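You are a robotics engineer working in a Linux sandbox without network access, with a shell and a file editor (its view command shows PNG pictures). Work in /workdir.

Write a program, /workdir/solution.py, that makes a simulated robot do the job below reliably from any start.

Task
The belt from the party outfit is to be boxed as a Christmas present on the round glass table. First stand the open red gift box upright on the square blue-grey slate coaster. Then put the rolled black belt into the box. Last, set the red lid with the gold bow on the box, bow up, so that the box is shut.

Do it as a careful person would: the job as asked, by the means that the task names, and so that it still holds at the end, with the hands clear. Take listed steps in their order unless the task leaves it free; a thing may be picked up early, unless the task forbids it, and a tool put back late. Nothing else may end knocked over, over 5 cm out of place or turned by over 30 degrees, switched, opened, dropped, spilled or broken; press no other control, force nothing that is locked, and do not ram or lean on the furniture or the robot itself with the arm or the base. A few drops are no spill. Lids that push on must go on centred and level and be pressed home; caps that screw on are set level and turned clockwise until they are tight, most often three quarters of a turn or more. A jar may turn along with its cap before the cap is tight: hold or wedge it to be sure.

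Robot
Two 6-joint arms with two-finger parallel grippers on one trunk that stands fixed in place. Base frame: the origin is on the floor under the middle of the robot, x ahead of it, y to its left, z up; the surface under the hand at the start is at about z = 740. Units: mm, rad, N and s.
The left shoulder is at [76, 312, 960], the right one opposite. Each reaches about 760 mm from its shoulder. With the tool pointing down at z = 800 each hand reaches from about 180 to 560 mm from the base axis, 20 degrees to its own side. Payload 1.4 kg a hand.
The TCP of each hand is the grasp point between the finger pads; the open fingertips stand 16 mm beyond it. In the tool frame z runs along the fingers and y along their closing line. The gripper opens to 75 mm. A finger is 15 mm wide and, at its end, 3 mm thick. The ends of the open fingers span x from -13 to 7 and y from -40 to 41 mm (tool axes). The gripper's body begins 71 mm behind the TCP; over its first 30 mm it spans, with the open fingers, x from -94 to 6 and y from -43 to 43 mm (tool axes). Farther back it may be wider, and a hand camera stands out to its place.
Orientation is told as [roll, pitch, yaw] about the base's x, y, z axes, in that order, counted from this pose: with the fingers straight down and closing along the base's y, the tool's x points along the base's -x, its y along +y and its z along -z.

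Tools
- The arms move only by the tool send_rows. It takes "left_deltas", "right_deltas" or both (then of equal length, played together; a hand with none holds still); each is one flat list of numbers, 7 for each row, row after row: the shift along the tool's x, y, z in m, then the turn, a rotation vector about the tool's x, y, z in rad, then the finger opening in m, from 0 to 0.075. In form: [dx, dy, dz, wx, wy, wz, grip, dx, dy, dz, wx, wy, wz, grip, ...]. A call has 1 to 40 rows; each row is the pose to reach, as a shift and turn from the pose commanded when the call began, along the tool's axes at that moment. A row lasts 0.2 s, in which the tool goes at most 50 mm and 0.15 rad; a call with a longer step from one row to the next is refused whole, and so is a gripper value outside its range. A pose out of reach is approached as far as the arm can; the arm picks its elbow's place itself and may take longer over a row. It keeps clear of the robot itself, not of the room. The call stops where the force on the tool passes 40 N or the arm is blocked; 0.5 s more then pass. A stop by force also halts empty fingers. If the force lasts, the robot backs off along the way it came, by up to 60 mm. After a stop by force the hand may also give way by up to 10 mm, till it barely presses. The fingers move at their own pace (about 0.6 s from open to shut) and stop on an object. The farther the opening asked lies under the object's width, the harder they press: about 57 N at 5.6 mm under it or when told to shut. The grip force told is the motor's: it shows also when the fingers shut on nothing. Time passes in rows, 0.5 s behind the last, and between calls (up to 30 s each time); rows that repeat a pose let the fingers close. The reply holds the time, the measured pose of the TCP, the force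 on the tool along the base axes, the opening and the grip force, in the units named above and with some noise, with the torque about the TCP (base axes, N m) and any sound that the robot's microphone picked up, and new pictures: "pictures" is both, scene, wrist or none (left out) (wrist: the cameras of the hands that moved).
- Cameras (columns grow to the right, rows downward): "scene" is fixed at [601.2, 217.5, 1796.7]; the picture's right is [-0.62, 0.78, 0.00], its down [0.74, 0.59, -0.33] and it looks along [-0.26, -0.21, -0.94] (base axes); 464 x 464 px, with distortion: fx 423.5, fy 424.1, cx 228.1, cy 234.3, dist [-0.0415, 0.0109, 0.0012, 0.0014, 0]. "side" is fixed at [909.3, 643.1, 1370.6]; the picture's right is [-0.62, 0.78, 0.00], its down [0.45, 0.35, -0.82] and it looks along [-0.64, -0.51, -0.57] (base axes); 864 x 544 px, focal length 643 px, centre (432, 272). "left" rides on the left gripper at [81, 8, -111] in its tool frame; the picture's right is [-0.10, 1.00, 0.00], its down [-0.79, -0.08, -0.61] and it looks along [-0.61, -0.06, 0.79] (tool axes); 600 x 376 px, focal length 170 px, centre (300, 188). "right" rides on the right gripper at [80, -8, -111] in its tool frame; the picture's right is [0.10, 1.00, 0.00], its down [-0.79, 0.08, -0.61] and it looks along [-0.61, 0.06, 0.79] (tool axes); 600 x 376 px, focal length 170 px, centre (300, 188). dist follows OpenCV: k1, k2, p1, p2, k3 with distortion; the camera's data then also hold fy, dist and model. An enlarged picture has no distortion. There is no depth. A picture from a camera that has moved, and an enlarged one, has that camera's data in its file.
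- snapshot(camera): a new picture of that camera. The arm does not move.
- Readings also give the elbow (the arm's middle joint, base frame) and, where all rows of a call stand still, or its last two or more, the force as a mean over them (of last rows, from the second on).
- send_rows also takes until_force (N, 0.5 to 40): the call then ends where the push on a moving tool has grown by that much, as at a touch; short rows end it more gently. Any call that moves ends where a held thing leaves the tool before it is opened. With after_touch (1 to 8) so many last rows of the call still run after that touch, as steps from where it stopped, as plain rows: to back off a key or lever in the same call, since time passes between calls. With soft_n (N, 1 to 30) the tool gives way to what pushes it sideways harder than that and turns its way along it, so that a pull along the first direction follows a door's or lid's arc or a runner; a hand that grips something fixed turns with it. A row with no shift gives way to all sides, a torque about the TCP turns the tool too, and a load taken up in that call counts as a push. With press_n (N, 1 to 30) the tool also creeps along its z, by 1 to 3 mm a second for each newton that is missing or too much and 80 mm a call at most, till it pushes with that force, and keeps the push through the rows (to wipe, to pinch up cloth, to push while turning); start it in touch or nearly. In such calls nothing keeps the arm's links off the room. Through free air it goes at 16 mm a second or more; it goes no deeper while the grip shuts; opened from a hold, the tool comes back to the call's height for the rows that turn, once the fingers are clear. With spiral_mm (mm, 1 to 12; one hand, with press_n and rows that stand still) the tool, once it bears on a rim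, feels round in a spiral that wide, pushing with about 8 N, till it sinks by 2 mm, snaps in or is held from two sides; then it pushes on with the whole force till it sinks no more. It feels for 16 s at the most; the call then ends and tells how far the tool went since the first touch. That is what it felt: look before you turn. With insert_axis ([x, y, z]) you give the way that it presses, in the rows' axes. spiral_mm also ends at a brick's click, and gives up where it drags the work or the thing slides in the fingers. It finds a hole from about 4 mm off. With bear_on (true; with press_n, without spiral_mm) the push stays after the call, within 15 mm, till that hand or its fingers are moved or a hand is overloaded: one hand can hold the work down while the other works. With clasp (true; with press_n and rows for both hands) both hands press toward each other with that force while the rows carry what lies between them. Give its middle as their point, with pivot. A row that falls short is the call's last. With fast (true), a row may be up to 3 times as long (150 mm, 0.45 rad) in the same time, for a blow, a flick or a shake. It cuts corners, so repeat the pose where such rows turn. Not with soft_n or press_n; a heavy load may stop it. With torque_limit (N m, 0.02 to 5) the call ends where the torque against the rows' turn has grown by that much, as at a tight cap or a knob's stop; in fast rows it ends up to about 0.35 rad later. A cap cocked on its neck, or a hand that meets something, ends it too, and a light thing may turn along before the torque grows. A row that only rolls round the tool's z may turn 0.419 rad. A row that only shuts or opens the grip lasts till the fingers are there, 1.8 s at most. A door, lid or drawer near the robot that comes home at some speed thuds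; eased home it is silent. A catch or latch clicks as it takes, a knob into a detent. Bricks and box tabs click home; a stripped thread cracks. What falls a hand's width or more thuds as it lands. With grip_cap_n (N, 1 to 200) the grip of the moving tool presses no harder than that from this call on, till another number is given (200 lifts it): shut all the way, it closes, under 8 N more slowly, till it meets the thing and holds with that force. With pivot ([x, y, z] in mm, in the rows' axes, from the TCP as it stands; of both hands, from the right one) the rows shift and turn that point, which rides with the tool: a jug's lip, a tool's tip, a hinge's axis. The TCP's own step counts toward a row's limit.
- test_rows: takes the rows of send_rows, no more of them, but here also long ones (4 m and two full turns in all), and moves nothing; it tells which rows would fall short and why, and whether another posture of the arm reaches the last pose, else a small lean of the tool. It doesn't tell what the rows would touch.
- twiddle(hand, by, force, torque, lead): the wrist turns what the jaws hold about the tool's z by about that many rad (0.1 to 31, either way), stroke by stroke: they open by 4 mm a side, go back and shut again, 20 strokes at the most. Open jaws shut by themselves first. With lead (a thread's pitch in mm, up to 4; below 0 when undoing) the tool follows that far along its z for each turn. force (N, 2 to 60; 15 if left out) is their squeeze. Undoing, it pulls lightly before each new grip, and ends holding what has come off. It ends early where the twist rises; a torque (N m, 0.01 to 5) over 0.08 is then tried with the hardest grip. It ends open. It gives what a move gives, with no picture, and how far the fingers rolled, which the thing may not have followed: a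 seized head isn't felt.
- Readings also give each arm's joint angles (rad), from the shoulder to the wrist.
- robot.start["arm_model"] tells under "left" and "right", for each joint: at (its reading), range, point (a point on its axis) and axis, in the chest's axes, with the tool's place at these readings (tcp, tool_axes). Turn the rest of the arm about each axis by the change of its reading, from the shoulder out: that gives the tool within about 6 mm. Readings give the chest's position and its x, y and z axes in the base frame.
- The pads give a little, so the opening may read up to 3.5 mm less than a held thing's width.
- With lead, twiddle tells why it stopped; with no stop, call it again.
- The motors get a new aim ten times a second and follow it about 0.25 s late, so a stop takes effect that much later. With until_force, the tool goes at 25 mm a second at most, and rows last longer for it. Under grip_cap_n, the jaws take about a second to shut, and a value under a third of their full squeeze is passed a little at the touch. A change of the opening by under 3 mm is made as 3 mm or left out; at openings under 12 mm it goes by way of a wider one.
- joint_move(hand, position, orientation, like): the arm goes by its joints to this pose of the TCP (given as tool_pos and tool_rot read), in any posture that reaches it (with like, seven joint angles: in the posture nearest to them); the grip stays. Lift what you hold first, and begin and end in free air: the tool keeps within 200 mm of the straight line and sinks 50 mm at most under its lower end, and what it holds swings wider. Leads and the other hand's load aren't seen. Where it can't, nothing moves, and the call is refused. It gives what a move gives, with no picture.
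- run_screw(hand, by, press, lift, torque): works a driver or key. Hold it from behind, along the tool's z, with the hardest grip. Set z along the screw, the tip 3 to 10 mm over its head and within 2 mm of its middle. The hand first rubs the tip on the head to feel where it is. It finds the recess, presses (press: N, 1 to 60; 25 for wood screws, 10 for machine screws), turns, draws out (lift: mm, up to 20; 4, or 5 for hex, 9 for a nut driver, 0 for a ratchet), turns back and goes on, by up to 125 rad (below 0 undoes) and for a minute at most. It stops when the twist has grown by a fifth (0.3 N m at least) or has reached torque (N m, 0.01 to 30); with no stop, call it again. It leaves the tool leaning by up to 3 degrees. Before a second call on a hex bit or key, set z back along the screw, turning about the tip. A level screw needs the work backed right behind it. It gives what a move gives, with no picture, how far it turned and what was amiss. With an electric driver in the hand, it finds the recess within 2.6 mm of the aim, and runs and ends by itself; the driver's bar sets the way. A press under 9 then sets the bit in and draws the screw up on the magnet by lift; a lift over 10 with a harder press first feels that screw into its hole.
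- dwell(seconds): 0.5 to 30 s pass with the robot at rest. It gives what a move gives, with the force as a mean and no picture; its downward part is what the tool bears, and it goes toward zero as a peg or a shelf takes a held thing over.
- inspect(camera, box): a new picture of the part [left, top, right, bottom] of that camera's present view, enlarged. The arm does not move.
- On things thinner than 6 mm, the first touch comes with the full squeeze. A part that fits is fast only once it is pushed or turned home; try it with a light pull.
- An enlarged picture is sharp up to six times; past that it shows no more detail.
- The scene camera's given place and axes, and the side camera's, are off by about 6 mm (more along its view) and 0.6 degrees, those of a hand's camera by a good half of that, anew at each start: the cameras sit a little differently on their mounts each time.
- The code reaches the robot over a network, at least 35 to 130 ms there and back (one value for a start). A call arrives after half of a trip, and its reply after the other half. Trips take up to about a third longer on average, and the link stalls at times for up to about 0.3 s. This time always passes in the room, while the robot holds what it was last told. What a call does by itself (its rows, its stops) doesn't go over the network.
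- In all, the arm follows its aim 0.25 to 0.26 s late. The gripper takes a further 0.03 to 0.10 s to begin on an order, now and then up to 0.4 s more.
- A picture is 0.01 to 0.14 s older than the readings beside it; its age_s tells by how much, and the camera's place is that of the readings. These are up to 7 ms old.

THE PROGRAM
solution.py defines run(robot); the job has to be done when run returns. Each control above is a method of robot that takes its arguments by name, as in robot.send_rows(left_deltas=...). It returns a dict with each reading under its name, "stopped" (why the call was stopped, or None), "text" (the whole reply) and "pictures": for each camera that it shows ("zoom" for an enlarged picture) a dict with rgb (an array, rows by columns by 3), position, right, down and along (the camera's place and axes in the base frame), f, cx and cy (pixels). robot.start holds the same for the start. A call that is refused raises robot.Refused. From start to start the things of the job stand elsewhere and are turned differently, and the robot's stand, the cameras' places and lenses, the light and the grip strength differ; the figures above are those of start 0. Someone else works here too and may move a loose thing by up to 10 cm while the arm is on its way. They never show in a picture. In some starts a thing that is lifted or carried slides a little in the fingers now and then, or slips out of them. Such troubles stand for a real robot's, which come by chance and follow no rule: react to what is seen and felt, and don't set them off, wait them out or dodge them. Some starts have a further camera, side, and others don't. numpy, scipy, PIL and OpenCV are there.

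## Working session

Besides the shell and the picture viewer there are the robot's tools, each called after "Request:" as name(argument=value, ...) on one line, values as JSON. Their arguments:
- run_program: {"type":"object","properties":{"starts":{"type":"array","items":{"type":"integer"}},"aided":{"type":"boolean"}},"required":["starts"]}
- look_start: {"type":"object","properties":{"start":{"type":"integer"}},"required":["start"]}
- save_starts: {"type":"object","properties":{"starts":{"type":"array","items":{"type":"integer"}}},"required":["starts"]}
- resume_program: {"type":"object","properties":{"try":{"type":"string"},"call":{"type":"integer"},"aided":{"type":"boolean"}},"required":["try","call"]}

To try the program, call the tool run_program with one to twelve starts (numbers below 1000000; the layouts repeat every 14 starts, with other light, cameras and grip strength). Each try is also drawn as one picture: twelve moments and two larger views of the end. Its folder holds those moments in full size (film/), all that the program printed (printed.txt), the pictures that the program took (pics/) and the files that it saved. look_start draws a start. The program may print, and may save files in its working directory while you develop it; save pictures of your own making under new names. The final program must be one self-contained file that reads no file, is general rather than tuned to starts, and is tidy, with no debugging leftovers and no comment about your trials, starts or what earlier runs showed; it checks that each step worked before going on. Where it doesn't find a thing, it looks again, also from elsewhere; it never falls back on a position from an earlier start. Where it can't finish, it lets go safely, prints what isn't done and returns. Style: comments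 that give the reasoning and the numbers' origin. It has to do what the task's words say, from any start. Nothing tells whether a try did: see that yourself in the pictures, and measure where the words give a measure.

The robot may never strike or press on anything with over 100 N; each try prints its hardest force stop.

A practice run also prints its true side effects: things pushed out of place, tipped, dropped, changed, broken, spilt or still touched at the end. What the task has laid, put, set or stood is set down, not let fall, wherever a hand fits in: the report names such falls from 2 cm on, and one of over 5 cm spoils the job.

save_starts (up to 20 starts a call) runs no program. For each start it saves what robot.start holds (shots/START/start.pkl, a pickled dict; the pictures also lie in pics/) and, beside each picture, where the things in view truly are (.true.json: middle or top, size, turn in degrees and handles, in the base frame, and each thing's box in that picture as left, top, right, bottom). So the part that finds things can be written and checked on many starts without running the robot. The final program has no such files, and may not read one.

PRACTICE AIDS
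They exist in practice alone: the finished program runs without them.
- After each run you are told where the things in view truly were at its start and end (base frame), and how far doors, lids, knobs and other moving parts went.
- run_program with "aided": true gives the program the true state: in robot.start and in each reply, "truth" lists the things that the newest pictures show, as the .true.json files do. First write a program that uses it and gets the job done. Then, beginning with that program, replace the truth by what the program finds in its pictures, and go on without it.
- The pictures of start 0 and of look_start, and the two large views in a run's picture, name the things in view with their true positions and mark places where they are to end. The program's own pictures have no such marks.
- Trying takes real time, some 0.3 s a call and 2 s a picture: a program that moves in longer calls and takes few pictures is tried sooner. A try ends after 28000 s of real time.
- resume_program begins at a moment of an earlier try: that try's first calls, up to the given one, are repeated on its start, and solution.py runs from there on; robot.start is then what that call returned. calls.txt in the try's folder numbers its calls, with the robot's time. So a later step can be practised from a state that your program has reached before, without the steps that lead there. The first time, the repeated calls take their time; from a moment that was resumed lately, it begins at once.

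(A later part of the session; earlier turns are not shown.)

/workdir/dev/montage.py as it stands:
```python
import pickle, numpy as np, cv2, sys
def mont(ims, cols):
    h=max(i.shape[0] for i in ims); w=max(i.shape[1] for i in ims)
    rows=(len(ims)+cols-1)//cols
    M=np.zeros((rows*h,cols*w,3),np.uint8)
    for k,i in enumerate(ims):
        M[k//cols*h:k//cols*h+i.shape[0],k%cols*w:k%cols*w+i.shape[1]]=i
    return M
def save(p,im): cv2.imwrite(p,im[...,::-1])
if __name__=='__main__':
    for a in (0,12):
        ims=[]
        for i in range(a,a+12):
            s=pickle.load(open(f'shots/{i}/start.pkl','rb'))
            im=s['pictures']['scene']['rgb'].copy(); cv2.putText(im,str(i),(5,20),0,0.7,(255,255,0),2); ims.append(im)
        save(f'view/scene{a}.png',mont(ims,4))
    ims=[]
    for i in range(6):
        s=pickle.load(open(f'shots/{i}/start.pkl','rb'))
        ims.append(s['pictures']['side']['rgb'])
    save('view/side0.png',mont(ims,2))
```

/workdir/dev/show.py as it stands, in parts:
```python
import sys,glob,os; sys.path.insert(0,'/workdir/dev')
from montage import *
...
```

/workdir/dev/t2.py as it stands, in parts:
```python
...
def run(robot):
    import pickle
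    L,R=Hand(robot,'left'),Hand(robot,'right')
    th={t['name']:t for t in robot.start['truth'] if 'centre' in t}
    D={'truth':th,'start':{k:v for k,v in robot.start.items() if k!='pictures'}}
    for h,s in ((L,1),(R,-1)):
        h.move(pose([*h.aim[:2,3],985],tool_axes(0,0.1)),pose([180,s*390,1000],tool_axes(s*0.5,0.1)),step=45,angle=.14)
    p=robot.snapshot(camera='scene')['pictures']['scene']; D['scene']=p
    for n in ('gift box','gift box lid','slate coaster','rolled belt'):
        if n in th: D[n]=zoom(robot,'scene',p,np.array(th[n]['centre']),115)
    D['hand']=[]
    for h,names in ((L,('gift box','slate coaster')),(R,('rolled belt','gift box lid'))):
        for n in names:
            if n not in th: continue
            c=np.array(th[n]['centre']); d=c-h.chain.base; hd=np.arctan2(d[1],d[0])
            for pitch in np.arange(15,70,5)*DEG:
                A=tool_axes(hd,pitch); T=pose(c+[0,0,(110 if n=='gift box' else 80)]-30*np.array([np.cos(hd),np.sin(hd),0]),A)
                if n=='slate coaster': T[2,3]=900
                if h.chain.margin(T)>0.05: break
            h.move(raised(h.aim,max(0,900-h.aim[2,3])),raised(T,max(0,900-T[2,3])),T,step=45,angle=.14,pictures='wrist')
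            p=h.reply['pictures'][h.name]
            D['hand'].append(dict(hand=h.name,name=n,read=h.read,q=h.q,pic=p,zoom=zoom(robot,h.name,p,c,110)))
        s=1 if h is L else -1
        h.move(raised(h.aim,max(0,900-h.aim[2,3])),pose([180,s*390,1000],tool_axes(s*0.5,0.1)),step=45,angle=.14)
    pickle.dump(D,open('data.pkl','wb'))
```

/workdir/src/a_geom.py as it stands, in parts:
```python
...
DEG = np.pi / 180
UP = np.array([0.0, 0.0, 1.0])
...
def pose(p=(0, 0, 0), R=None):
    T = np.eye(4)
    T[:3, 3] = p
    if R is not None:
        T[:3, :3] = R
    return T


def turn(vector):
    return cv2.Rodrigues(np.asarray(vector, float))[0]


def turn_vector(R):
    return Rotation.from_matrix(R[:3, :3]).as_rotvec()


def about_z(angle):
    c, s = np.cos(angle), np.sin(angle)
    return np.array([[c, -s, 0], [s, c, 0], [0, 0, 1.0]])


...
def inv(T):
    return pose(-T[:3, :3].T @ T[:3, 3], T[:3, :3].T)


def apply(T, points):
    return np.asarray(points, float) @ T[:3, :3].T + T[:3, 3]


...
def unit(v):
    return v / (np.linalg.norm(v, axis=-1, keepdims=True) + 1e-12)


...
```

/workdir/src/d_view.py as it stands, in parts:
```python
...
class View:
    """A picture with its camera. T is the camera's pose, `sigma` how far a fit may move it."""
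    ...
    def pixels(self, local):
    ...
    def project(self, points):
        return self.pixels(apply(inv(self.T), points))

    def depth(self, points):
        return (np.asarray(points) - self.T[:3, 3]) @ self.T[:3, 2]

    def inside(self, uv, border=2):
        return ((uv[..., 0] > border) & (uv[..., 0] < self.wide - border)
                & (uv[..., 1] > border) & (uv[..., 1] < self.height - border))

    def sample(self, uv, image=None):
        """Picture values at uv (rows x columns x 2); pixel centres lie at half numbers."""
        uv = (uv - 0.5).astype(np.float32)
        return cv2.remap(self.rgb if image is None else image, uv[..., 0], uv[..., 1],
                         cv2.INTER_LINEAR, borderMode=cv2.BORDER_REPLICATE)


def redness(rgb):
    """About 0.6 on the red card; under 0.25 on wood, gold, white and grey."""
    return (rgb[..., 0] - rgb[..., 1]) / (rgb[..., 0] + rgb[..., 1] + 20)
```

```bash
cd /workdir; cat > src/e_fit.py <<'E'

# ---------------------------------------------------------------- fitting models to edges

# The things, measured in enlarged pictures (mm). Each has its origin under its middle.
TABLE = 740.0
BOX_HALF, BOX_HEIGHT, BOX_RIM, BOX_ROUND = 65.2, 97.0, 1.8, 0.8
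LID_HALF, LID_HEIGHT, LID_ROUND, LID_FOOT_ROUND, RIBBON_HALF = 69.0, 31.0, 3.5, 1.0, 8.8
COASTER_HALF, COASTER_HEIGHT = 47.5, 4.0
BELT_OUTER, BELT_HOLE, BELT_HEIGHT = 42.0, 23.5, 38.0

SIDES = np.array([[1.0, 0, 0], [0, 1.0, 0], [-1.0, 0, 0], [0, -1.0, 0]])
STANDING = np.array([30, 30, 0.3, 0.002, 0.002, 0.3])    # what a fit may change, as sigmas:
FREE = np.array([30, 30, 30, 0.3, 0.3, 0.3])             # shift in mm, then turn in rad


class Thing:
    def __init__(self, kind, T, sigma=None):
        self.kind, self.T, self.sigma = kind, T, sigma

    @property
    def place(self):
        return self.T[:3, 3]


def straight(a, b, outward, spacing=4.0, trim=3.0):
    """Sample points along an edge, with its direction and the side away from the red."""
    length = np.linalg.norm(b - a)
    s = np.linspace(trim, length - trim, max(3, int(length / spacing)))[:, None]
    along = (b - a) / length
    return a + s * along, np.tile(along, (len(s), 1)), np.tile(outward, (len(s), 1))


def skyline(a, b, n1, n2, radius, eye):
    """The outline of the rounded edge a-b between two faces, if it is one from `eye`."""
    a, b = a - radius * (n1 + n2), b - radius * (n1 + n2)
    normal = unit(np.cross(b - a, eye - a))
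    normal *= np.sign(normal @ (n1 + n2))
    if min(normal @ n1, normal @ n2) < 0:
        return []
    return [straight(a + radius * normal, b + radius * normal, normal, trim=3.0 + radius)]


def block_outline(half, height, rounded, foot_rounded, eye, top=True):
    edges = []
    for n, t in zip(SIDES, np.roll(SIDES, -1, axis=0)):
        a, b = half * (n - t), half * (n + t)
        edges += skyline(b, b + height * UP, n, t, rounded, eye)
        edges += skyline(a, b, n, -UP, foot_rounded, eye)
        if top:
            edges += skyline(a + height * UP, b + height * UP, n, UP, rounded, eye)
    return edges


def model_edges(kind, eye):
    """Edges of a thing that show from `eye`, all in its own frame."""
    if kind == "coaster":
        edges = block_outline(COASTER_HALF, COASTER_HEIGHT, 0.5, 0.5, eye)
    elif kind == "box":
        edges = block_outline(BOX_HALF, BOX_HEIGHT, BOX_ROUND, BOX_ROUND, eye)
        # The red card ends at the inside of the rim, where the white lining begins.
        inner = BOX_HALF - BOX_RIM
        for n, t in zip(SIDES, np.roll(SIDES, -1, axis=0)):
            if eye[2] > BOX_HEIGHT + 5:
                edges.append(straight(inner * (n - t) + BOX_HEIGHT * UP, inner * (n + t) + BOX_HEIGHT * UP, -n))
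    elif kind == "lid":
        edges = block_outline(LID_HALF, LID_HEIGHT, LID_ROUND, LID_FOOT_ROUND, eye)
        # The flat ribbon runs along the lid's y axis; the bow hides its middle.
        for x in (-1, 1):
            for y in (-1, 1):
                if eye[2] > LID_HEIGHT + 20:
                    edges.append(straight(np.array([x * RIBBON_HALF, y * 24, LID_HEIGHT + 0.4]),
                                          np.array([x * RIBBON_HALF, y * 66, LID_HEIGHT + 0.4]), -x * SIDES[0]))
    return [np.concatenate(part) for part in zip(*edges)] + [np.repeat(np.arange(len(edges)), [len(e[0]) for e in edges])]


def extent(kind):
    """Half width and height of the block that a thing fills."""
    return {"box": (BOX_HALF, BOX_HEIGHT), "lid": (LID_HALF, LID_HEIGHT),
            "coaster": (COASTER_HALF, COASTER_HEIGHT), "belt": (BELT_OUTER * 0.9, BELT_HEIGHT)}[kind]


def behind_block(points, eye, T, low, high):
    """Which points are hidden from `eye` by the block low..high of frame T."""
    origin, ends = apply(inv(T), eye), apply(inv(T), points)
    ray = ends - origin
    ray = np.where(np.abs(ray) < 1e-9, 1e-9, ray)
    s1, s2 = (np.asarray(low) - origin) / ray, (np.asarray(high) - origin) / ray
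    enter, leave = np.minimum(s1, s2).max(-1), np.maximum(s1, s2).min(-1)
    return (enter < leave) & (enter < 1) & (leave > 0)


def edge_samples(view, thing, things):
    """Model points that should show in the picture: frame points, pixels, normals, edge number."""
    eye = view.T[:3, 3]
    local, along, outward, number = model_edges(thing.kind, apply(inv(thing.T), eye))
    points = apply(thing.T, local)
    uv = view.project(points)
    tangent = unit(view.project(apply(thing.T, local + along)) - uv)
    normal = np.stack([-tangent[:, 1], tangent[:, 0]], -1)
    normal *= np.sign(np.sum(normal * (view.project(apply(thing.T, local + outward)) - uv), -1))[:, None]
    keep = view.inside(uv) & (view.depth(points) > 25)
    for other in things:
        if other is not thing:
            half, height = extent(other.kind)
            if other.kind != "coaster":
                keep &= ~behind_block(points, eye, other.T, [-half - 1, -half - 1, 0], [half + 1, half + 1, height + 1])
    if view.hidden is not None:
        keep &= ~view.hidden(points)
    return local[keep], uv[keep], normal[keep], number[keep]


def find_edges(view, kind, uv, normal, reach):
    """Searches `reach` pixels to either side; gives each edge's offset and whether it was found."""
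    steps = np.arange(-reach - 4, reach + 4.01, 0.5)
    across = np.stack([-normal[:, 1], normal[:, 0]], -1)
    line = uv[:, None] + steps[None, :, None] * normal[:, None]
    colour = sum(view.sample(line + k * across[:, None]) for k in (-1.0, 0.0, 1.0)) / 3
    if kind == "coaster":
        slope = np.linalg.norm(ndimage.gaussian_filter1d(colour, 2.0, axis=1, order=1), axis=-1)
        fitting, least = slope, 1.0
    else:
        # Red minus green is linear in the pixel values, so blur does not shift its edge.
        slope = -ndimage.gaussian_filter1d(colour[..., 0] - colour[..., 1], 1.6, axis=1, order=1)
        red = redness(colour)
        inner = ndimage.maximum_filter1d(red, 7, axis=1, origin=3)
        outer = ndimage.minimum_filter1d(red, 7, axis=1, origin=-3)
        fitting, least = np.minimum(slope, 8 + 0.1 * slope) * ((inner > 0.16) & (outer < 0.33) & (inner > outer + 0.1)), 1.5
    peak = (slope >= np.roll(slope, 1, axis=1)) & (slope > np.roll(slope, -1, axis=1))
    score = fitting * peak * (np.abs(steps) <= reach) * (1 - 0.5 * (steps / reach) ** 2) * view.inside(line)
    rows, best = np.arange(len(uv)), np.clip(np.argmax(score, axis=1), 1, len(steps) - 2)
    a, b, c = (slope[rows, best + k] for k in (-1, 0, 1))
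    fine = np.clip(0.5 * (a - c) / np.minimum(a - 2 * b + c, -1e-6), -0.5, 0.5)
    return steps[best] + 0.5 * fine, score[rows, best] > least


def fit(views, things, reaches=(6.0, 3.0, 1.5, 1.0)):
    """Moves the things and cameras that have a `sigma` until the models lie on the pictures'
    edges. `reaches` are the search widths in mm, round by round. Each thing then has `seen`
    (per view, the share of its expected edge points that were found in place) and `spread`
    (the remaining uncertainty of its pose)."""
    movers = [m for m in list(views) + list(things) if m.sigma is not None]
    slot = {id(m): slice(6 * k, 6 * k + 6) for k, m in enumerate(movers)}
    firsts = [m.T.copy() for m in movers]
    stiffness = np.concatenate([m.sigma for m in movers]) ** -2.0
    for reach_mm in reaches:
        marks = []
        for view in views:
            for thing in things:
                local, uv, normal, number = edge_samples(view, thing, things)
                if len(local) < 5:
                    continue
                scale = view.f[0] / np.median(view.depth(apply(thing.T, local)))
                reach = np.ceil(max(2.0, reach_mm * scale))
                offset, found = find_edges(view, thing.kind, uv, normal, reach)
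                marks.append((view, thing, local, uv + offset[:, None] * normal, normal, found, reach, scale))
        for tighten in (1.0, 0.6, 0.4, 0.3, 0.3):
            H = np.diag(stiffness)
            drift = np.concatenate([[*(m.T[:3, 3] - T[:3, 3]), *turn_vector(m.T @ inv(T))] for m, T in zip(movers, firsts)])
            g = -stiffness * drift
            for thing in things:
                thing.seen, thing.points = {}, {}
            for view, thing, local, mark, normal, found, reach, scale in marks:
                points = apply(thing.T, local)
                uv = view.project(points)
                miss = np.sum((mark - uv) * normal, -1)
                noise = np.hypot(0.4, 0.25 * scale)
                weight = found / (1 + (miss / max(noise, 0.5 * tighten * reach)) ** 2) ** 2 / (3 * noise) ** 2
                pull = np.stack([np.sum((view.project(points + 0.1 * e) - uv) * normal, -1) for e in np.eye(3)], -1) * 10
                J = np.zeros((len(points), len(g)))
                for mover, sign in ((thing, 1), (view, -1)):
                    if id(mover) in slot:
                        J[:, slot[id(mover)]] = sign * np.hstack([pull, np.cross(points - mover.T[:3, 3], pull)])
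                H += J.T @ (weight[:, None] * J)
                g += J.T @ (weight * miss)
                good = found & (np.abs(miss) < 2 * noise)
                thing.seen[view], thing.points[view] = good.mean(), int(good.sum())
            step = np.linalg.solve(H, g)
            for m in movers:
                d = step[slot[id(m)]]
                m.T = pose(m.T[:3, 3] + d[:3], turn(d[3:]) @ m.T[:3, :3])
    spread = np.sqrt(np.diag(np.linalg.inv(H)))
    for m in movers:
        m.spread = spread[slot[id(m)]]
    return marks

E
cat > dev/lib.py <<'E'
import glob,pickle,sys,os,time,json
for _f in sorted(glob.glob('/workdir/src/[a-y]_*.py')): exec(compile(open(_f).read(),_f,'exec'))
sys.path.insert(0,'/workdir/dev')
from montage import mont,save
np.set_printoptions(precision=2,suppress=True,linewidth=170)
NAMES={'gift box':'box','gift box lid':'lid','slate coaster':'coaster','rolled belt':'belt'}
def truth_thing(t,sigma=None):
    return Thing(NAMES[t['name']],pose([*t['centre'][:2],t['foot_top_z'][0]],about_z(t['yaw']*DEG)),sigma)
def draw(view,things,k=1,marks=None):
    im=cv2.resize(view.rgb.astype(np.uint8),None,fx=k,fy=k,interpolation=cv2.INTER_CUBIC).copy()
    for t in things:
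        l,uv,n,_=edge_samples(view,t,things)
        for p in uv: cv2.circle(im,(int((p[0]*k-.5)*16),int((p[1]*k-.5)*16)),12,(0,255,0) if t.kind!='lid' else (0,255,255),-1,cv2.LINE_AA,4)
    return im
E
cat > dev/f1.py <<'E'
exec(open('/workdir/dev/lib.py').read())
ims=[]
for i in range(12):
    D=pickle.load(open(f'runs/006_start{i}/data.pkl','rb'))
    for n in ('gift box','gift box lid','slate coaster'):
        v=View(D[n]); t=truth_thing(D['truth'][n],np.array([30,30,30,.02,.02,.3])); T0=t.T.copy()
        t0=time.time(); fit([v],[t],(20,10,5,2,1,1))
        print(i,t.kind,t.place-T0[:3,3],turn_vector(t.T@inv(T0))/DEG,list(t.seen.values())[0].round(2),t.spread[:3],t.spread[3:]/DEG,round(time.time()-t0,2))
        if i<2: ims.append(draw(v,[t]))
save('view/z.png',mont(ims,3))
E
python3 dev/f1.py
```

```text
0 box [-1.38  5.25  1.01] [ 0.17  0.03 -0.29] 1.0 [1.54 1.47 1.03] [0.9  0.95 0.1 ] 0.04
0 lid [-0.06  8.31 -1.24] [ 0.39 -0.01  0.18] 0.87 [0.27 0.57 1.44] [0.57 0.58 0.16] 0.03
0 coaster [ -1.89   4.64 -13.52] [ 0.24 -0.05 -0.17] 0.98 [0.5  0.29 3.21] [1.02 1.06 0.27] 0.02
1 box [ 5.23 -0.82  0.3 ] [ 0.19 -0.66 -0.33] 0.92 [0.24 0.19 1.01] [0.14 0.15 0.09] 0.04
1 lid [1.  1.5 0.8] [-0.02  0.08 -0.59] 0.75 [0.55 0.63 1.69] [0.53 0.58 0.21] 0.03
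1 coaster [  6.15  -0.71 -16.14] [ 0.03  0.13 -0.59] 1.0 [0.15 0.36 2.46] [1.07 1.04 0.23] 0.02
2 box [-8.46 -3.47  0.43] [0.52 0.24 0.22] 0.92 [0.33 0.29 1.02] [0.14 0.14 0.09] 0.04
2 lid [-9.55 -1.52 -0.41] [ 0.27  0.25 -0.25] 0.87 [0.53 0.2  1.43] [0.77 0.53 0.19] 0.03
2 coaster [ -4.99  -0.88 -16.91] [-0.    0.05 -0.44] 0.94 [0.35 0.28 2.67] [1.05 1.06 0.25] 0.02
3 box [ 1.06 -1.03  5.74] [ 0.01 -0.08  0.79] 1.0 [1.55 1.51 1.07] [0.93 0.94 0.1 ] 0.04
3 lid [1.66 3.66 6.7 ] [0.73 0.03 0.08] 0.71 [0.37 0.55 1.57] [0.57 0.6  0.16] 0.03
3 coaster [ 1.4  -3.05 -9.47] [ 0.11 -0.08  0.83] 0.99 [0.6  0.66 3.01] [0.89 0.81 0.26] 0.02
4 box [1.86 0.08 2.9 ] [ 0.37 -0.21 -0.33] 0.93 [0.36 0.25 0.95] [0.14 0.15 0.1 ] 0.04
4 lid [-0.16  1.52  4.27] [-0.12  0.25  0.19] 0.9 [0.8  0.24 2.06] [0.58 0.89 0.16] 0.03
4 coaster [  5.37   4.11 -11.61] [-0.16  1.08 -0.3 ] 1.0 [0.39 0.84 3.16] [0.92 0.82 0.28] 0.02
5 box [10.71  4.33  9.76] [ 0.7  -0.24 -0.59] 0.95 [0.43 0.39 1.24] [0.15 0.26 0.11] 0.04
5 lid [ 8.87  5.12 11.18] [ 0.31 -0.06 -0.39] 0.82 [0.22 0.27 2.17] [0.7  0.61 0.13] 0.03
5 coaster [ 10.04  11.57 -15.26] [-0.47 -0.02 -0.64] 1.0 [0.29 0.79 3.65] [0.87 0.98 0.25] 0.02
6 box [ 9.95 12.54  0.72] [ 0.91 -0.83  0.06] 0.9 [0.22 0.27 1.45] [0.16 0.14 0.1 ] 0.04
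6 lid [ 9.95 15.21  0.14] [-0.03 -0.04  0.52] 0.88 [0.43 0.2  2.12] [0.78 0.92 0.12] 0.03
6 coaster [  9.11  14.19 -20.95] [-0.12  0.04  0.56] 0.99 [0.48 0.22 3.59] [1.09 1.07 0.26] 0.02
7 box [-10.06  -0.82  13.66] [ 0.28 -0.35  0.47] 0.88 [0.47 0.37 0.93] [0.16 0.15 0.12] 0.04
7 lid [-11.57   0.87  14.28] [0.1  0.2  0.46] 0.85 [0.91 0.22 1.55] [0.41 0.38 0.16] 0.03
7 coaster [-3.3   2.7  -4.29] [ 0.04  0.26 -0.32] 1.0 [0.81 0.5  2.98] [0.78 0.83 0.26] 0.03
8 box [-4.33 -1.73 12.7 ] [ 0.61  0.23 -0.46] 0.94 [0.32 0.56 1.24] [0.15 0.16 0.11] 0.05
8 lid [-7.06 -1.63 16.09] [-0.02  0.13 -0.94] 0.88 [0.28 0.57 1.76] [0.84 0.59 0.17] 0.03
8 coaster [-2.5  10.66 -4.47] [-0.44  1.87 -0.72] 1.0 [0.31 2.13 4.64] [0.74 0.64 0.3 ] 0.03
9 box [ 3.76 14.3   6.91] [ 0.15 -0.66  0.01] 0.9 [0.35 0.21 0.92] [0.14 0.15 0.1 ] 0.04
9 lid [ 4.53 17.65  6.43] [0.79 0.01 0.47] 0.81 [0.64 0.62 1.58] [0.41 0.43 0.16] 0.04
9 coaster [  7.57  10.   -12.17] [-0.08  0.15  0.13] 0.99 [0.31 0.41 2.63] [1.05 0.98 0.27] 0.03
10 box [-9.26 -9.02  2.54] [0.24 0.15 0.3 ] 0.93 [0.3  0.45 0.98] [0.15 0.15 0.11] 0.05
10 lid [-11.21  -8.75   5.03] [-0.11  0.09 -0.16] 0.93 [0.49 0.41 1.39] [0.54 0.52 0.16] 0.03
10 coaster [-8.31 -6.49 -2.38] [-0.33  0.11 -0.43] 0.95 [0.17 1.2  3.21] [0.64 0.86 0.31] 0.02
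11 box [-0.81  7.9  12.98] [ 0.28 -0.05  0.1 ] 0.96 [1.39 0.37 1.01] [0.24 0.87 0.09] 0.05
11 lid [-0.37 10.2  11.33] [0.43 0.02 0.19] 0.88 [0.3  0.47 1.36] [0.94 0.66 0.14] 0.04
11 coaster [-1.57  6.98  2.01] [ 0.17 -0.16 -0.24] 1.0 [0.5  0.16 2.67] [1.02 0.96 0.24] 0.03
```

```bash
cd /workdir; cat >> src/e_fit.py <<'E'

def swing_onto(view, things, widest):
    """Coarse step before a fit: turns the camera by up to `widest` until the outlines of the
    red things lie on red-to-other edges."""
    red = np.clip((redness(view.rgb) - 0.2) / 0.2, 0, 1)
    for span, count in ((widest, 8), (widest / 5, 3)):
        blur = span / count * view.f[0] * 0.7
        soft = cv2.GaussianBlur(red, (0, 0), blur)
        inner, outer = [], []
        for thing in things:
            if thing.kind in ("box", "lid"):
                local, uv, normal, _ = edge_samples(view, thing, things)
                inner.append(uv - 1.5 * blur * normal)
                outer.append(uv + 1.5 * blur * normal)
        if sum(map(len, inner)) < 10:
            return
        rays = [np.c_[(np.concatenate(uv)[::2] - view.centre) / view.f, np.ones(len(np.concatenate(uv)[::2]))]
                for uv in (inner, outer)]
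        ticks = np.linspace(-span, span, 2 * count + 1)
        turns = np.stack(np.meshgrid(ticks, ticks, ticks[::2]), -1).reshape(-1, 3)
        R = Rotation.from_rotvec(turns).as_matrix()
        uv_in, uv_out = (view.pixels(100 * (ray @ R)) for ray in rays)
        contrast = (view.sample(uv_in, soft) - view.sample(uv_out, soft)) * view.inside(uv_in) * view.inside(uv_out)
        score = np.maximum(contrast, -0.1).mean(1) * (1 - 0.1 * np.sum((turns / span) ** 2, -1))
        view.T = view.T @ pose(R=R[np.argmax(score)])

E
cat > dev/f2.py <<'E'
exec(open('/workdir/dev/lib.py').read())
ims=[]; keep=[]
for i in range(12):
    D=pickle.load(open(f'runs/006_start{i}/data.pkl','rb'))
    for H in D['hand']:
        things=[truth_thing(D['truth'][n]) for n in ('gift box','gift box lid','slate coaster')]
        v=View(H['pic']); v.sigma=np.array([15,15,15,.1,.1,.1]); t0=time.time()
        tg=[t for t in things if t.kind==NAMES[H['name']]]
        use=tg if H['name'] in('gift box','gift box lid') else things
        swing_onto(v,use,8*DEG); fit([v],use,(12,8,5,3,2,1.5))
        M=inv(H['read'])@v.told
        E=inv(H['read'])@v.T@inv(M)
        print(i,H['hand'][0],NAMES[H['name']],'tcp err(base)',H['read'][:3,:3]@E[:3,3],'rot(tool)',turn_vector(E)/DEG,[round(float(t.seen.get(v,-1)),2) for t in use],round(time.time()-t0,2))
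        if i in(0,2): ims.append(draw(v,things))
        if len(use)==1 and use[0].seen.get(v,0)>0.5 and H['zoom'] is not None:
            z=View(H['zoom']); z.T=v.T.copy(); z.sigma=v.sigma; keep.append((z,use[0]))
save('view/z.png',mont(ims,3)); pickle.dump(keep,open('/tmp/keep.pkl','wb'))
E
python3 dev/f2.py
```

```text
0 l box tcp err(base) [ 5.22 -3.06  2.41] rot(tool) [-1.34  1.11  1.29] [0.41] 0.06
0 l coaster tcp err(base) [ 3.84 -1.72 -0.02] rot(tool) [-1.05  0.42  1.82] [0.32, 0.44, 0.92] 0.1
0 r belt tcp err(base) [-6.99 -2.05  1.52] rot(tool) [-1.83  1.93  0.04] [0.35, 0.57, 0.76] 0.08
0 r lid tcp err(base) [-3.99 -4.45 -0.79] rot(tool) [-0.69  2.97 -0.12] [0.82] 0.03
1 l box tcp err(base) [-24.64   2.98 -28.06] rot(tool) [2.2  6.74 0.76] [0.26] 0.05
1 l coaster tcp err(base) [-2.89 -2.46  0.07] rot(tool) [ 4.21  3.99 -6.75] [0.08, 0.26, 0.28] 0.09
1 r belt tcp err(base) [ 1.56 -2.24  1.63] rot(tool) [-0.84 -2.04  2.74] [0.0, 0.47, 0.54] 0.08
1 r lid tcp err(base) [14.57  3.35  0.1 ] rot(tool) [-1.13 -2.74  3.27] [0.91] 0.03
2 l box tcp err(base) [ 3.83 -0.64  3.32] rot(tool) [-0.62 -2.84 -1.29] [0.56] 0.05
2 l coaster tcp err(base) [ 1.11 -7.55  0.53] rot(tool) [-1.4  -3.14 -1.02] [0.48, 0.59, 0.72] 0.09
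2 r belt tcp err(base) [ 0.41 -0.11 -3.02] rot(tool) [1.55 0.93 1.21] [0.58, 0.29, 0.96] 0.09
2 r lid tcp err(base) [ 2.91  1.66 -6.12] rot(tool) [0.75 1.24 1.34] [0.73] 0.03
3 l box tcp err(base) [ 4.75  4.73 -2.05] rot(tool) [ 0.8   0.59 -1.43] [0.57] 0.04
3 l coaster tcp err(base) [ 5.01  5.51 -5.9 ] rot(tool) [ 0.55  0.06 -1.26] [0.66, 0.31, 0.94] 0.06
3 r belt tcp err(base) [-6.9  -6.64  2.15] rot(tool) [0.01 1.26 1.11] [0.6, 0.38, 0.84] 0.08
3 r lid tcp err(base) [-7.51 -9.23 -3.53] rot(tool) [0.19 1.67 0.73] [0.82] 0.04
4 l box tcp err(base) [ 2.17 -2.16  4.87] rot(tool) [ 0.42 -0.1  -3.08] [0.55] 0.05
4 l coaster tcp err(base) [-1.04 -2.27  2.02] rot(tool) [ 0.53 -0.69 -2.89] [0.41, 0.15, 0.88] 0.09
4 r belt tcp err(base) [-9.14  0.91  5.04] rot(tool) [ 1.84 -0.09 -2.11] [0.28, 0.43, 0.72] 0.08
4 r lid tcp err(base) [-2.58 -3.   -1.28] rot(tool) [ 1.79 -1.15 -2.26] [0.82] 0.03
5 l box tcp err(base) [ 0.62 -4.72  2.43] rot(tool) [ 0.87 -3.27 -2.15] [0.43] 0.04
5 l coaster tcp err(base) [ -4.1  -10.55   0.51] rot(tool) [ 0.4  -3.54 -1.83] [0.36, 0.82, 0.7] 0.1
5 r belt tcp err(base) [-6.11 -6.1  -0.35] rot(tool) [-0.95  3.7   0.13] [0.56, 0.34, 0.58] 0.08
5 r lid tcp err(base) [-14.78  -7.68  -8.81] rot(tool) [-0.99  4.71  0.01] [0.83] 0.03
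6 l box tcp err(base) [-0.98 -0.96  6.84] rot(tool) [ 0.19 -2.19 -2.32] [0.55] 0.04
6 l coaster tcp err(base) [-4.49 -4.02  3.72] rot(tool) [-0.31 -2.35 -1.87] [0.51, 0.57, 0.9] 0.07
6 r belt tcp err(base) [-3.54  3.65  4.86] rot(tool) [-1.51 -4.21  1.1 ] [0.19, 0.84, 0.64] 0.1
6 r lid tcp err(base) [-3.52  0.83  4.59] rot(tool) [-1.18 -4.54  1.27] [0.78] 0.03
7 l box tcp err(base) [-1.53  0.42  0.75] rot(tool) [-1.48 -2.05 -1.06] [0.41] 0.04
7 l coaster tcp err(base) [-3.28 -0.7  -1.03] rot(tool) [-1.81 -2.31 -0.8 ] [0.4, 0.73, 0.93] 0.09
7 r belt tcp err(base) [1.75 1.61 3.48] rot(tool) [-0.97 -5.51 -0.4 ] [0.34, 0.37, 0.67] 0.08
7 r lid tcp err(base) [7.39 2.23 2.43] rot(tool) [ 0.38 -4.84  0.93] [0.68] 0.03
8 l box tcp err(base) [-7.95  6.23 -0.81] rot(tool) [ 2.85  0.53 -2.16] [0.51] 0.04
8 l coaster tcp err(base) [-9.62 -0.12  2.88] rot(tool) [ 3.05 -0.14 -2.43] [0.58, 0.4, 0.96] 0.1
8 r belt tcp err(base) [1.27 3.67 5.74] rot(tool) [ 0.72 -2.27 -1.99] [0.24, 0.81, 0.19] 0.08
8 r lid tcp err(base) [0.42 7.65 6.4 ] rot(tool) [ 1.07 -2.48 -2.57] [0.79] 0.03
9 l box tcp err(base) [25.02 19.3  -5.38] rot(tool) [-3.68 -6.81  2.29] [0.27] 0.04
9 l coaster tcp err(base) [14.3   7.43  7.22] rot(tool) [-7.78 -3.24  0.61] [0.23, 0.1, 0.27] 0.09
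9 r belt tcp err(base) [1.03 0.21 3.2 ] rot(tool) [-5.77 -0.07  4.23] [0.02, 0.52, 0.3] 0.08
9 r lid tcp err(base) [ 1.96 -1.   -1.16] rot(tool) [-0.62 -0.52  1.63] [0.88] 0.03
10 l box tcp err(base) [ -5.13   4.87 -10.32] rot(tool) [1.88 6.5  1.62] [0.49] 0.04
10 l coaster tcp err(base) [ 1.56 10.03 -5.2 ] rot(tool) [1.25 5.41 1.14] [0.39, 0.66, 0.96] 0.09
10 r belt tcp err(base) [ 2.76 -8.64 -4.14] rot(tool) [-1.63 -1.24 -0.4 ] [0.13, 0.75, 0.89] 0.09
10 r lid tcp err(base) [ 3.11  0.28 -1.54] rot(tool) [-0.47  0.03  0.37] [0.86] 0.03
11 l box tcp err(base) [ 0.91 -3.77  2.22] rot(tool) [-1.58 -4.3  -0.57] [0.39] 0.05
11 l coaster tcp err(base) [-0.64 -2.58  3.9 ] rot(tool) [-1.6  -4.49 -0.35] [0.36, 0.47, 0.84] 0.09
11 r belt tcp err(base) [ 1.56 -3.49 -0.58] rot(tool) [-0.96  1.5  -2.4 ] [0.19, 0.71, 0.9] 0.08
11 r lid tcp err(base) [ 2.4  -1.26 -4.6 ] rot(tool) [-1.2   1.59 -2.83] [0.76] 0.03
```

View /workdir/view/z.png

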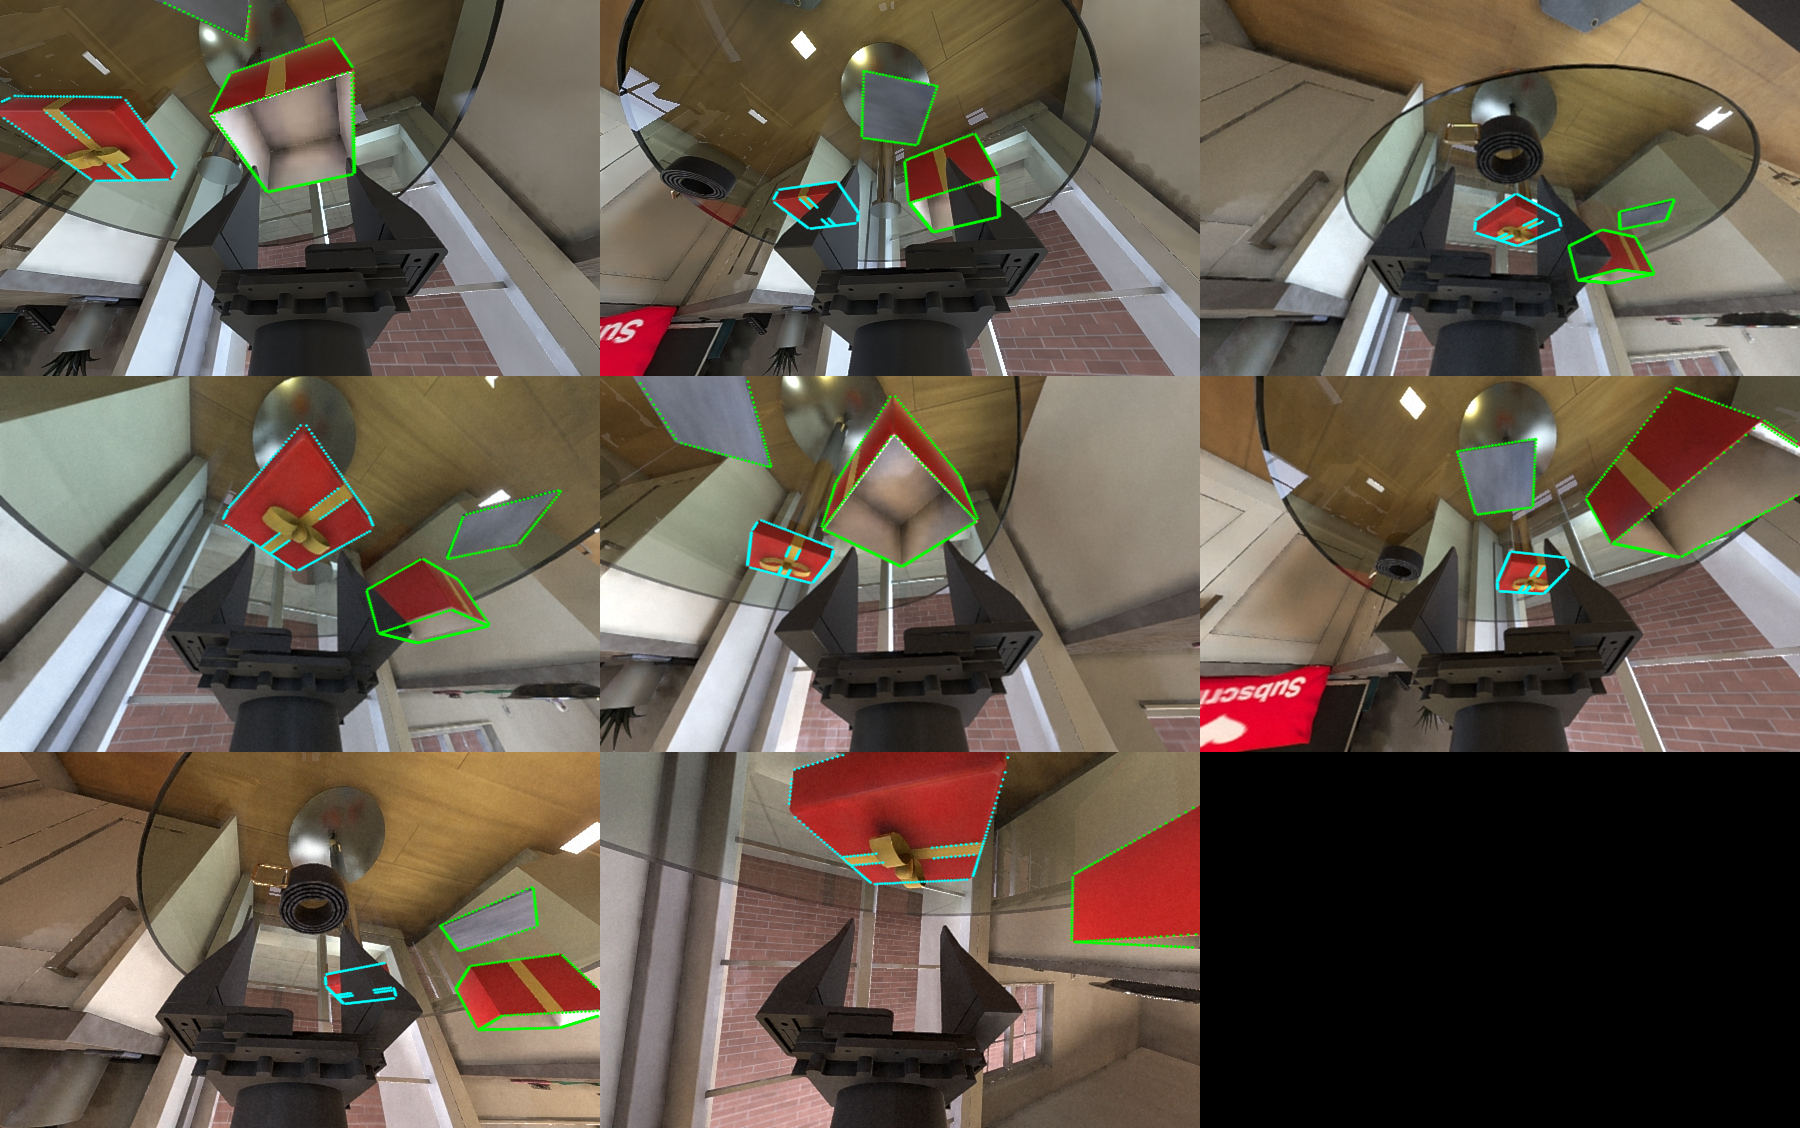

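```bash
cd /workdir; cat > dev/f3.py <<'E'
exec(open('/workdir/dev/lib.py').read())
keep=pickle.load(open('/tmp/keep.pkl','rb'))
def resid(kind,views):
    out=[]
    for z,t in views:
        marks=fit([z],[t],(1.5,1.0))
        for view,thing,local,mark,normal,found,reach,scale in marks:
            P=apply(thing.T,local); miss=np.sum((mark-view.project(P))*normal,-1)*view.depth(P)/view.f[0]
            out.append((local[found],miss[found]))
    return np.concatenate([o[0] for o in out]),np.concatenate([o[1] for o in out])
def cost(kind,views):
    l,m=resid(kind,views); return np.mean(np.log(1+(m/0.3)**2))
BOX_HALF=65.5; LID_HALF=69.3
for kind,names in (('box',['BOX_HEIGHT','BOX_RIM','BOX_ROUND']),('lid',['LID_HEIGHT','LID_ROUND','LID_FOOT_ROUND','RIBBON_HALF'])):
    views=[(z,t) for z,t in keep if t.kind==kind]
    for z,t in views: fit([z],[t],(4,3,2,1))
    for it in range(4):
        for n in names:
            x=globals()[n]; cs=[]; ds=np.array([-.6,-.3,0,.3,.6])*(1 if it<2 else .5)
            for d in ds: globals()[n]=x+d; cs.append(cost(kind,views))
            globals()[n]=x+ds[np.argmin(cs)]
        print(kind,len(views),{n:round(float(globals()[n]),2) for n in names},min(cs))
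    l,m=resid(kind,views); print(np.percentile(np.abs(m),[50,75,90]))
    if kind=='lid':
        r=np.abs(l[:,:2]).max(1)
        for nm,s in (('foot x',(l[:,2]<3)&(np.abs(l[:,0])>66)),('foot y',(l[:,2]<3)&(np.abs(l[:,1])>66)),('vert',(l[:,2]>4)&(l[:,2]<26)),('topx',(l[:,2]>27)&(np.abs(l[:,0])>65)),('topy',(l[:,2]>27)&(np.abs(l[:,1])>65)),('rib',(r<64))): print(nm,s.sum(),np.median(m[s]).round(2),np.std(m[s]).round(2))
z,t=[(z,t) for z,t in keep if t.kind=='lid'][0]; z2,t2=[(z,t) for z,t in keep if t.kind=='box'][1]
save('view/z.png',mont([draw(z,[t],1.5),draw(z2,[t2],1.5)],2))
E
python3 dev/f3.py
```

```text
box 5 {'BOX_HEIGHT': 97.6, 'BOX_RIM': 1.2, 'BOX_ROUND': 1.4} 0.1507153361855232
box 5 {'BOX_HEIGHT': 97.3, 'BOX_RIM': 1.2, 'BOX_ROUND': 1.7} 0.13472507796180488
box 5 {'BOX_HEIGHT': 97.45, 'BOX_RIM': 1.2, 'BOX_ROUND': 1.4} 0.12863040214977484
box 5 {'BOX_HEIGHT': 97.45, 'BOX_RIM': 1.2, 'BOX_ROUND': 1.55} 0.13109112930101843
[0.05 0.11 0.21]
lid 12 {'LID_HEIGHT': 30.7, 'LID_ROUND': 3.5, 'LID_FOOT_ROUND': 1.0, 'RIBBON_HALF': 9.4} 0.2813860164123435
lid 12 {'LID_HEIGHT': 30.1, 'LID_ROUND': 2.9, 'LID_FOOT_ROUND': 0.7, 'RIBBON_HALF': 9.4} 0.22137284872295332
lid 12 {'LID_HEIGHT': 30.1, 'LID_ROUND': 2.9, 'LID_FOOT_ROUND': 0.85, 'RIBBON_HALF': 9.4} 0.21934735946823963
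lid 12 {'LID_HEIGHT': 30.1, 'LID_ROUND': 2.9, 'LID_FOOT_ROUND': 0.85, 'RIBBON_HALF': 9.4} 0.2191920999866847
[0.08 0.15 0.26]
foot x 188 0.01 0.16
foot y 168 0.0 0.22
vert 50 -0.66 0.16
topx 468 0.01 0.13
topy 491 -0.01 0.16
rib 471 -0.01 0.16
```

View /workdir/view/z.png

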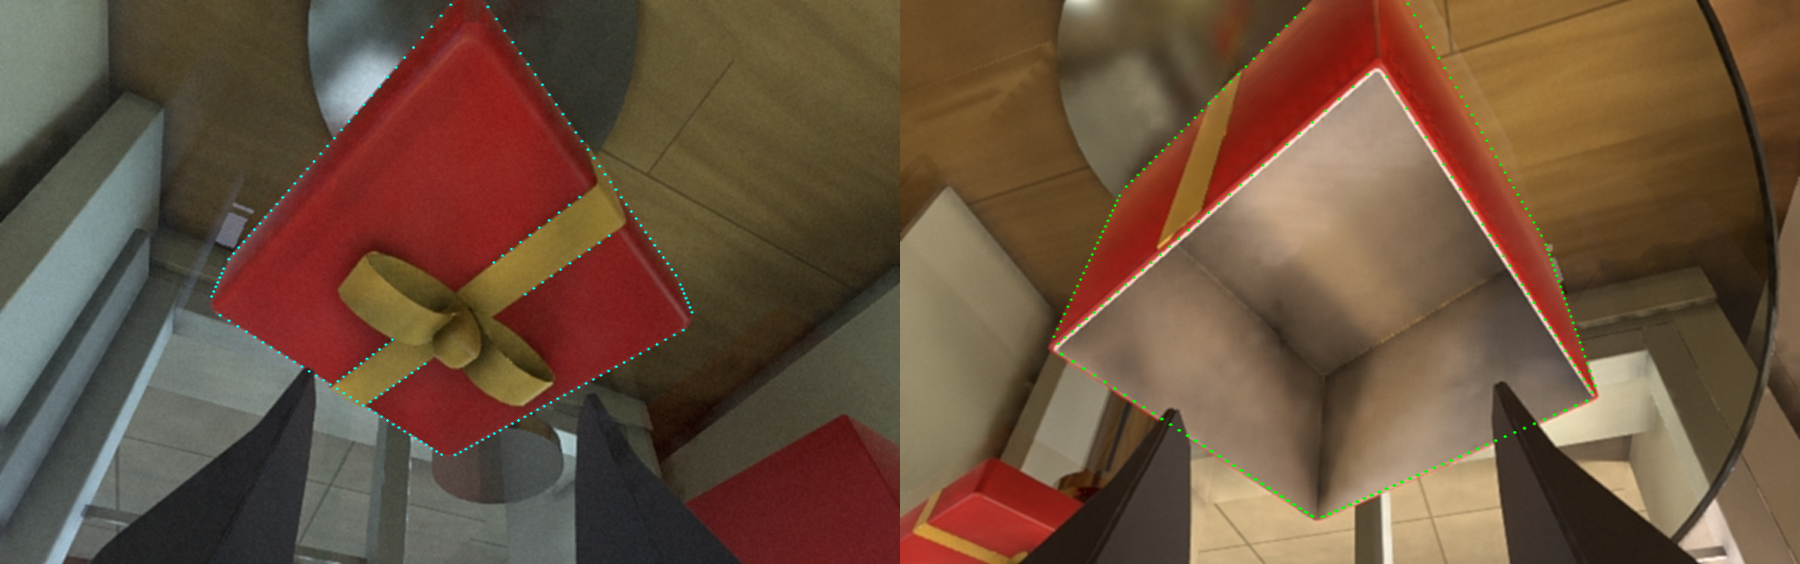

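```bash
cd /workdir; python3 - <<'E'
s=open('src/e_fit.py').read()
s=s.replace("65.2, 97.0, 1.8, 0.8","65.3, 97.1, 1.2, 1.2")
s=s.replace("LID_HALF, LID_HEIGHT, LID_ROUND, LID_FOOT_ROUND, RIBBON_HALF = 69.0, 31.0, 3.5, 1.0, 8.8","LID_HALF, LID_HEIGHT, LID_ROUNDS, RIBBON_HALF = 69.2, 30.1, (0.85, 4.5, 2.9), 9.4")
s=s.replace("47.5, 4.0","47.0, 4.0")
s=s.replace('''def block_outline(half, height, rounded, foot_rounded, eye, top=True):
    edges = []''','''def block_outline(half, height, rounds, eye):
    """Outline of a square block whose lower, upright and upper edges are rounded by `rounds`."""
    edges = []''')
s=s.replace('''n, t, rounded, eye)
        edges += skyline(a, b, n, -UP, foot_rounded, eye)
        if top:
            edges += skyline(a + height * UP, b + height * UP, n, UP, rounded, eye)''','''n, t, rounds[1], eye)
        edges += skyline(a, b, n, -UP, rounds[0], eye)
        edges += skyline(a + height * UP, b + height * UP, n, UP, rounds[2], eye)''')
s=s.replace("COASTER_HEIGHT, 0.5, 0.5, eye","COASTER_HEIGHT, [0.5] * 3, eye").replace("BOX_ROUND, BOX_ROUND, eye","[BOX_ROUND] * 3, eye").replace("LID_ROUND, LID_FOOT_ROUND, eye","LID_ROUNDS, eye")
open('src/e_fit.py','w').write(s)
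E
cat > dev/f4.py <<'E'
exec(open('/workdir/dev/lib.py').read())
def ortho(v,T,z,half,res):
    g=np.arange(-half,half+1e-6,res); X,Y=np.meshgrid(g,-g)
    return v.sample(v.project(apply(T,np.stack([X,Y,0*X+z],-1))))
A=[];B=[];C=[];Bs=[]
for i in range(12):
    D=pickle.load(open(f'runs/006_start{i}/data.pkl','rb'))
    v=View(D['gift box lid']); t=truth_thing(D['truth']['gift box lid'],np.array([30,30,30,.02,.02,.3])); fit([v],[t],(20,10,5,2,1,1))
    A.append(ortho(v,t.T,46,75,.25))
    # camera from all three
    v=View(D['scene']); v.sigma=np.array([10,10,10,.02,.02,.02]); th=[truth_thing(D['truth'][n]) for n in ('gift box','gift box lid','slate coaster')]
    fit([v],th,(20,12,8,5,3)); z=View(D['rolled belt']); z.T=v.T
    b=truth_thing(D['truth']['rolled belt']); B.append(ortho(z,b.T,39,75,.25)); Bs.append(ortho(z,b.T,39,75,.5).astype(np.uint8))
def grid(im):
    im=im.astype(np.uint8).copy()
    for k in range(-70,71,10):
        p=int((k+75)*4)
        for q in range(-70,71,10): cv2.circle(im,(p,int((q+75)*4)),1 if k and q else 2,(0,255,0),-1)
    return im
save('view/z.png',mont([grid(np.mean(A,0)),grid(np.mean(B,0)),mont(Bs[:4],2)],3))
E
python3 dev/f4.py
```

```text
(no output)
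```

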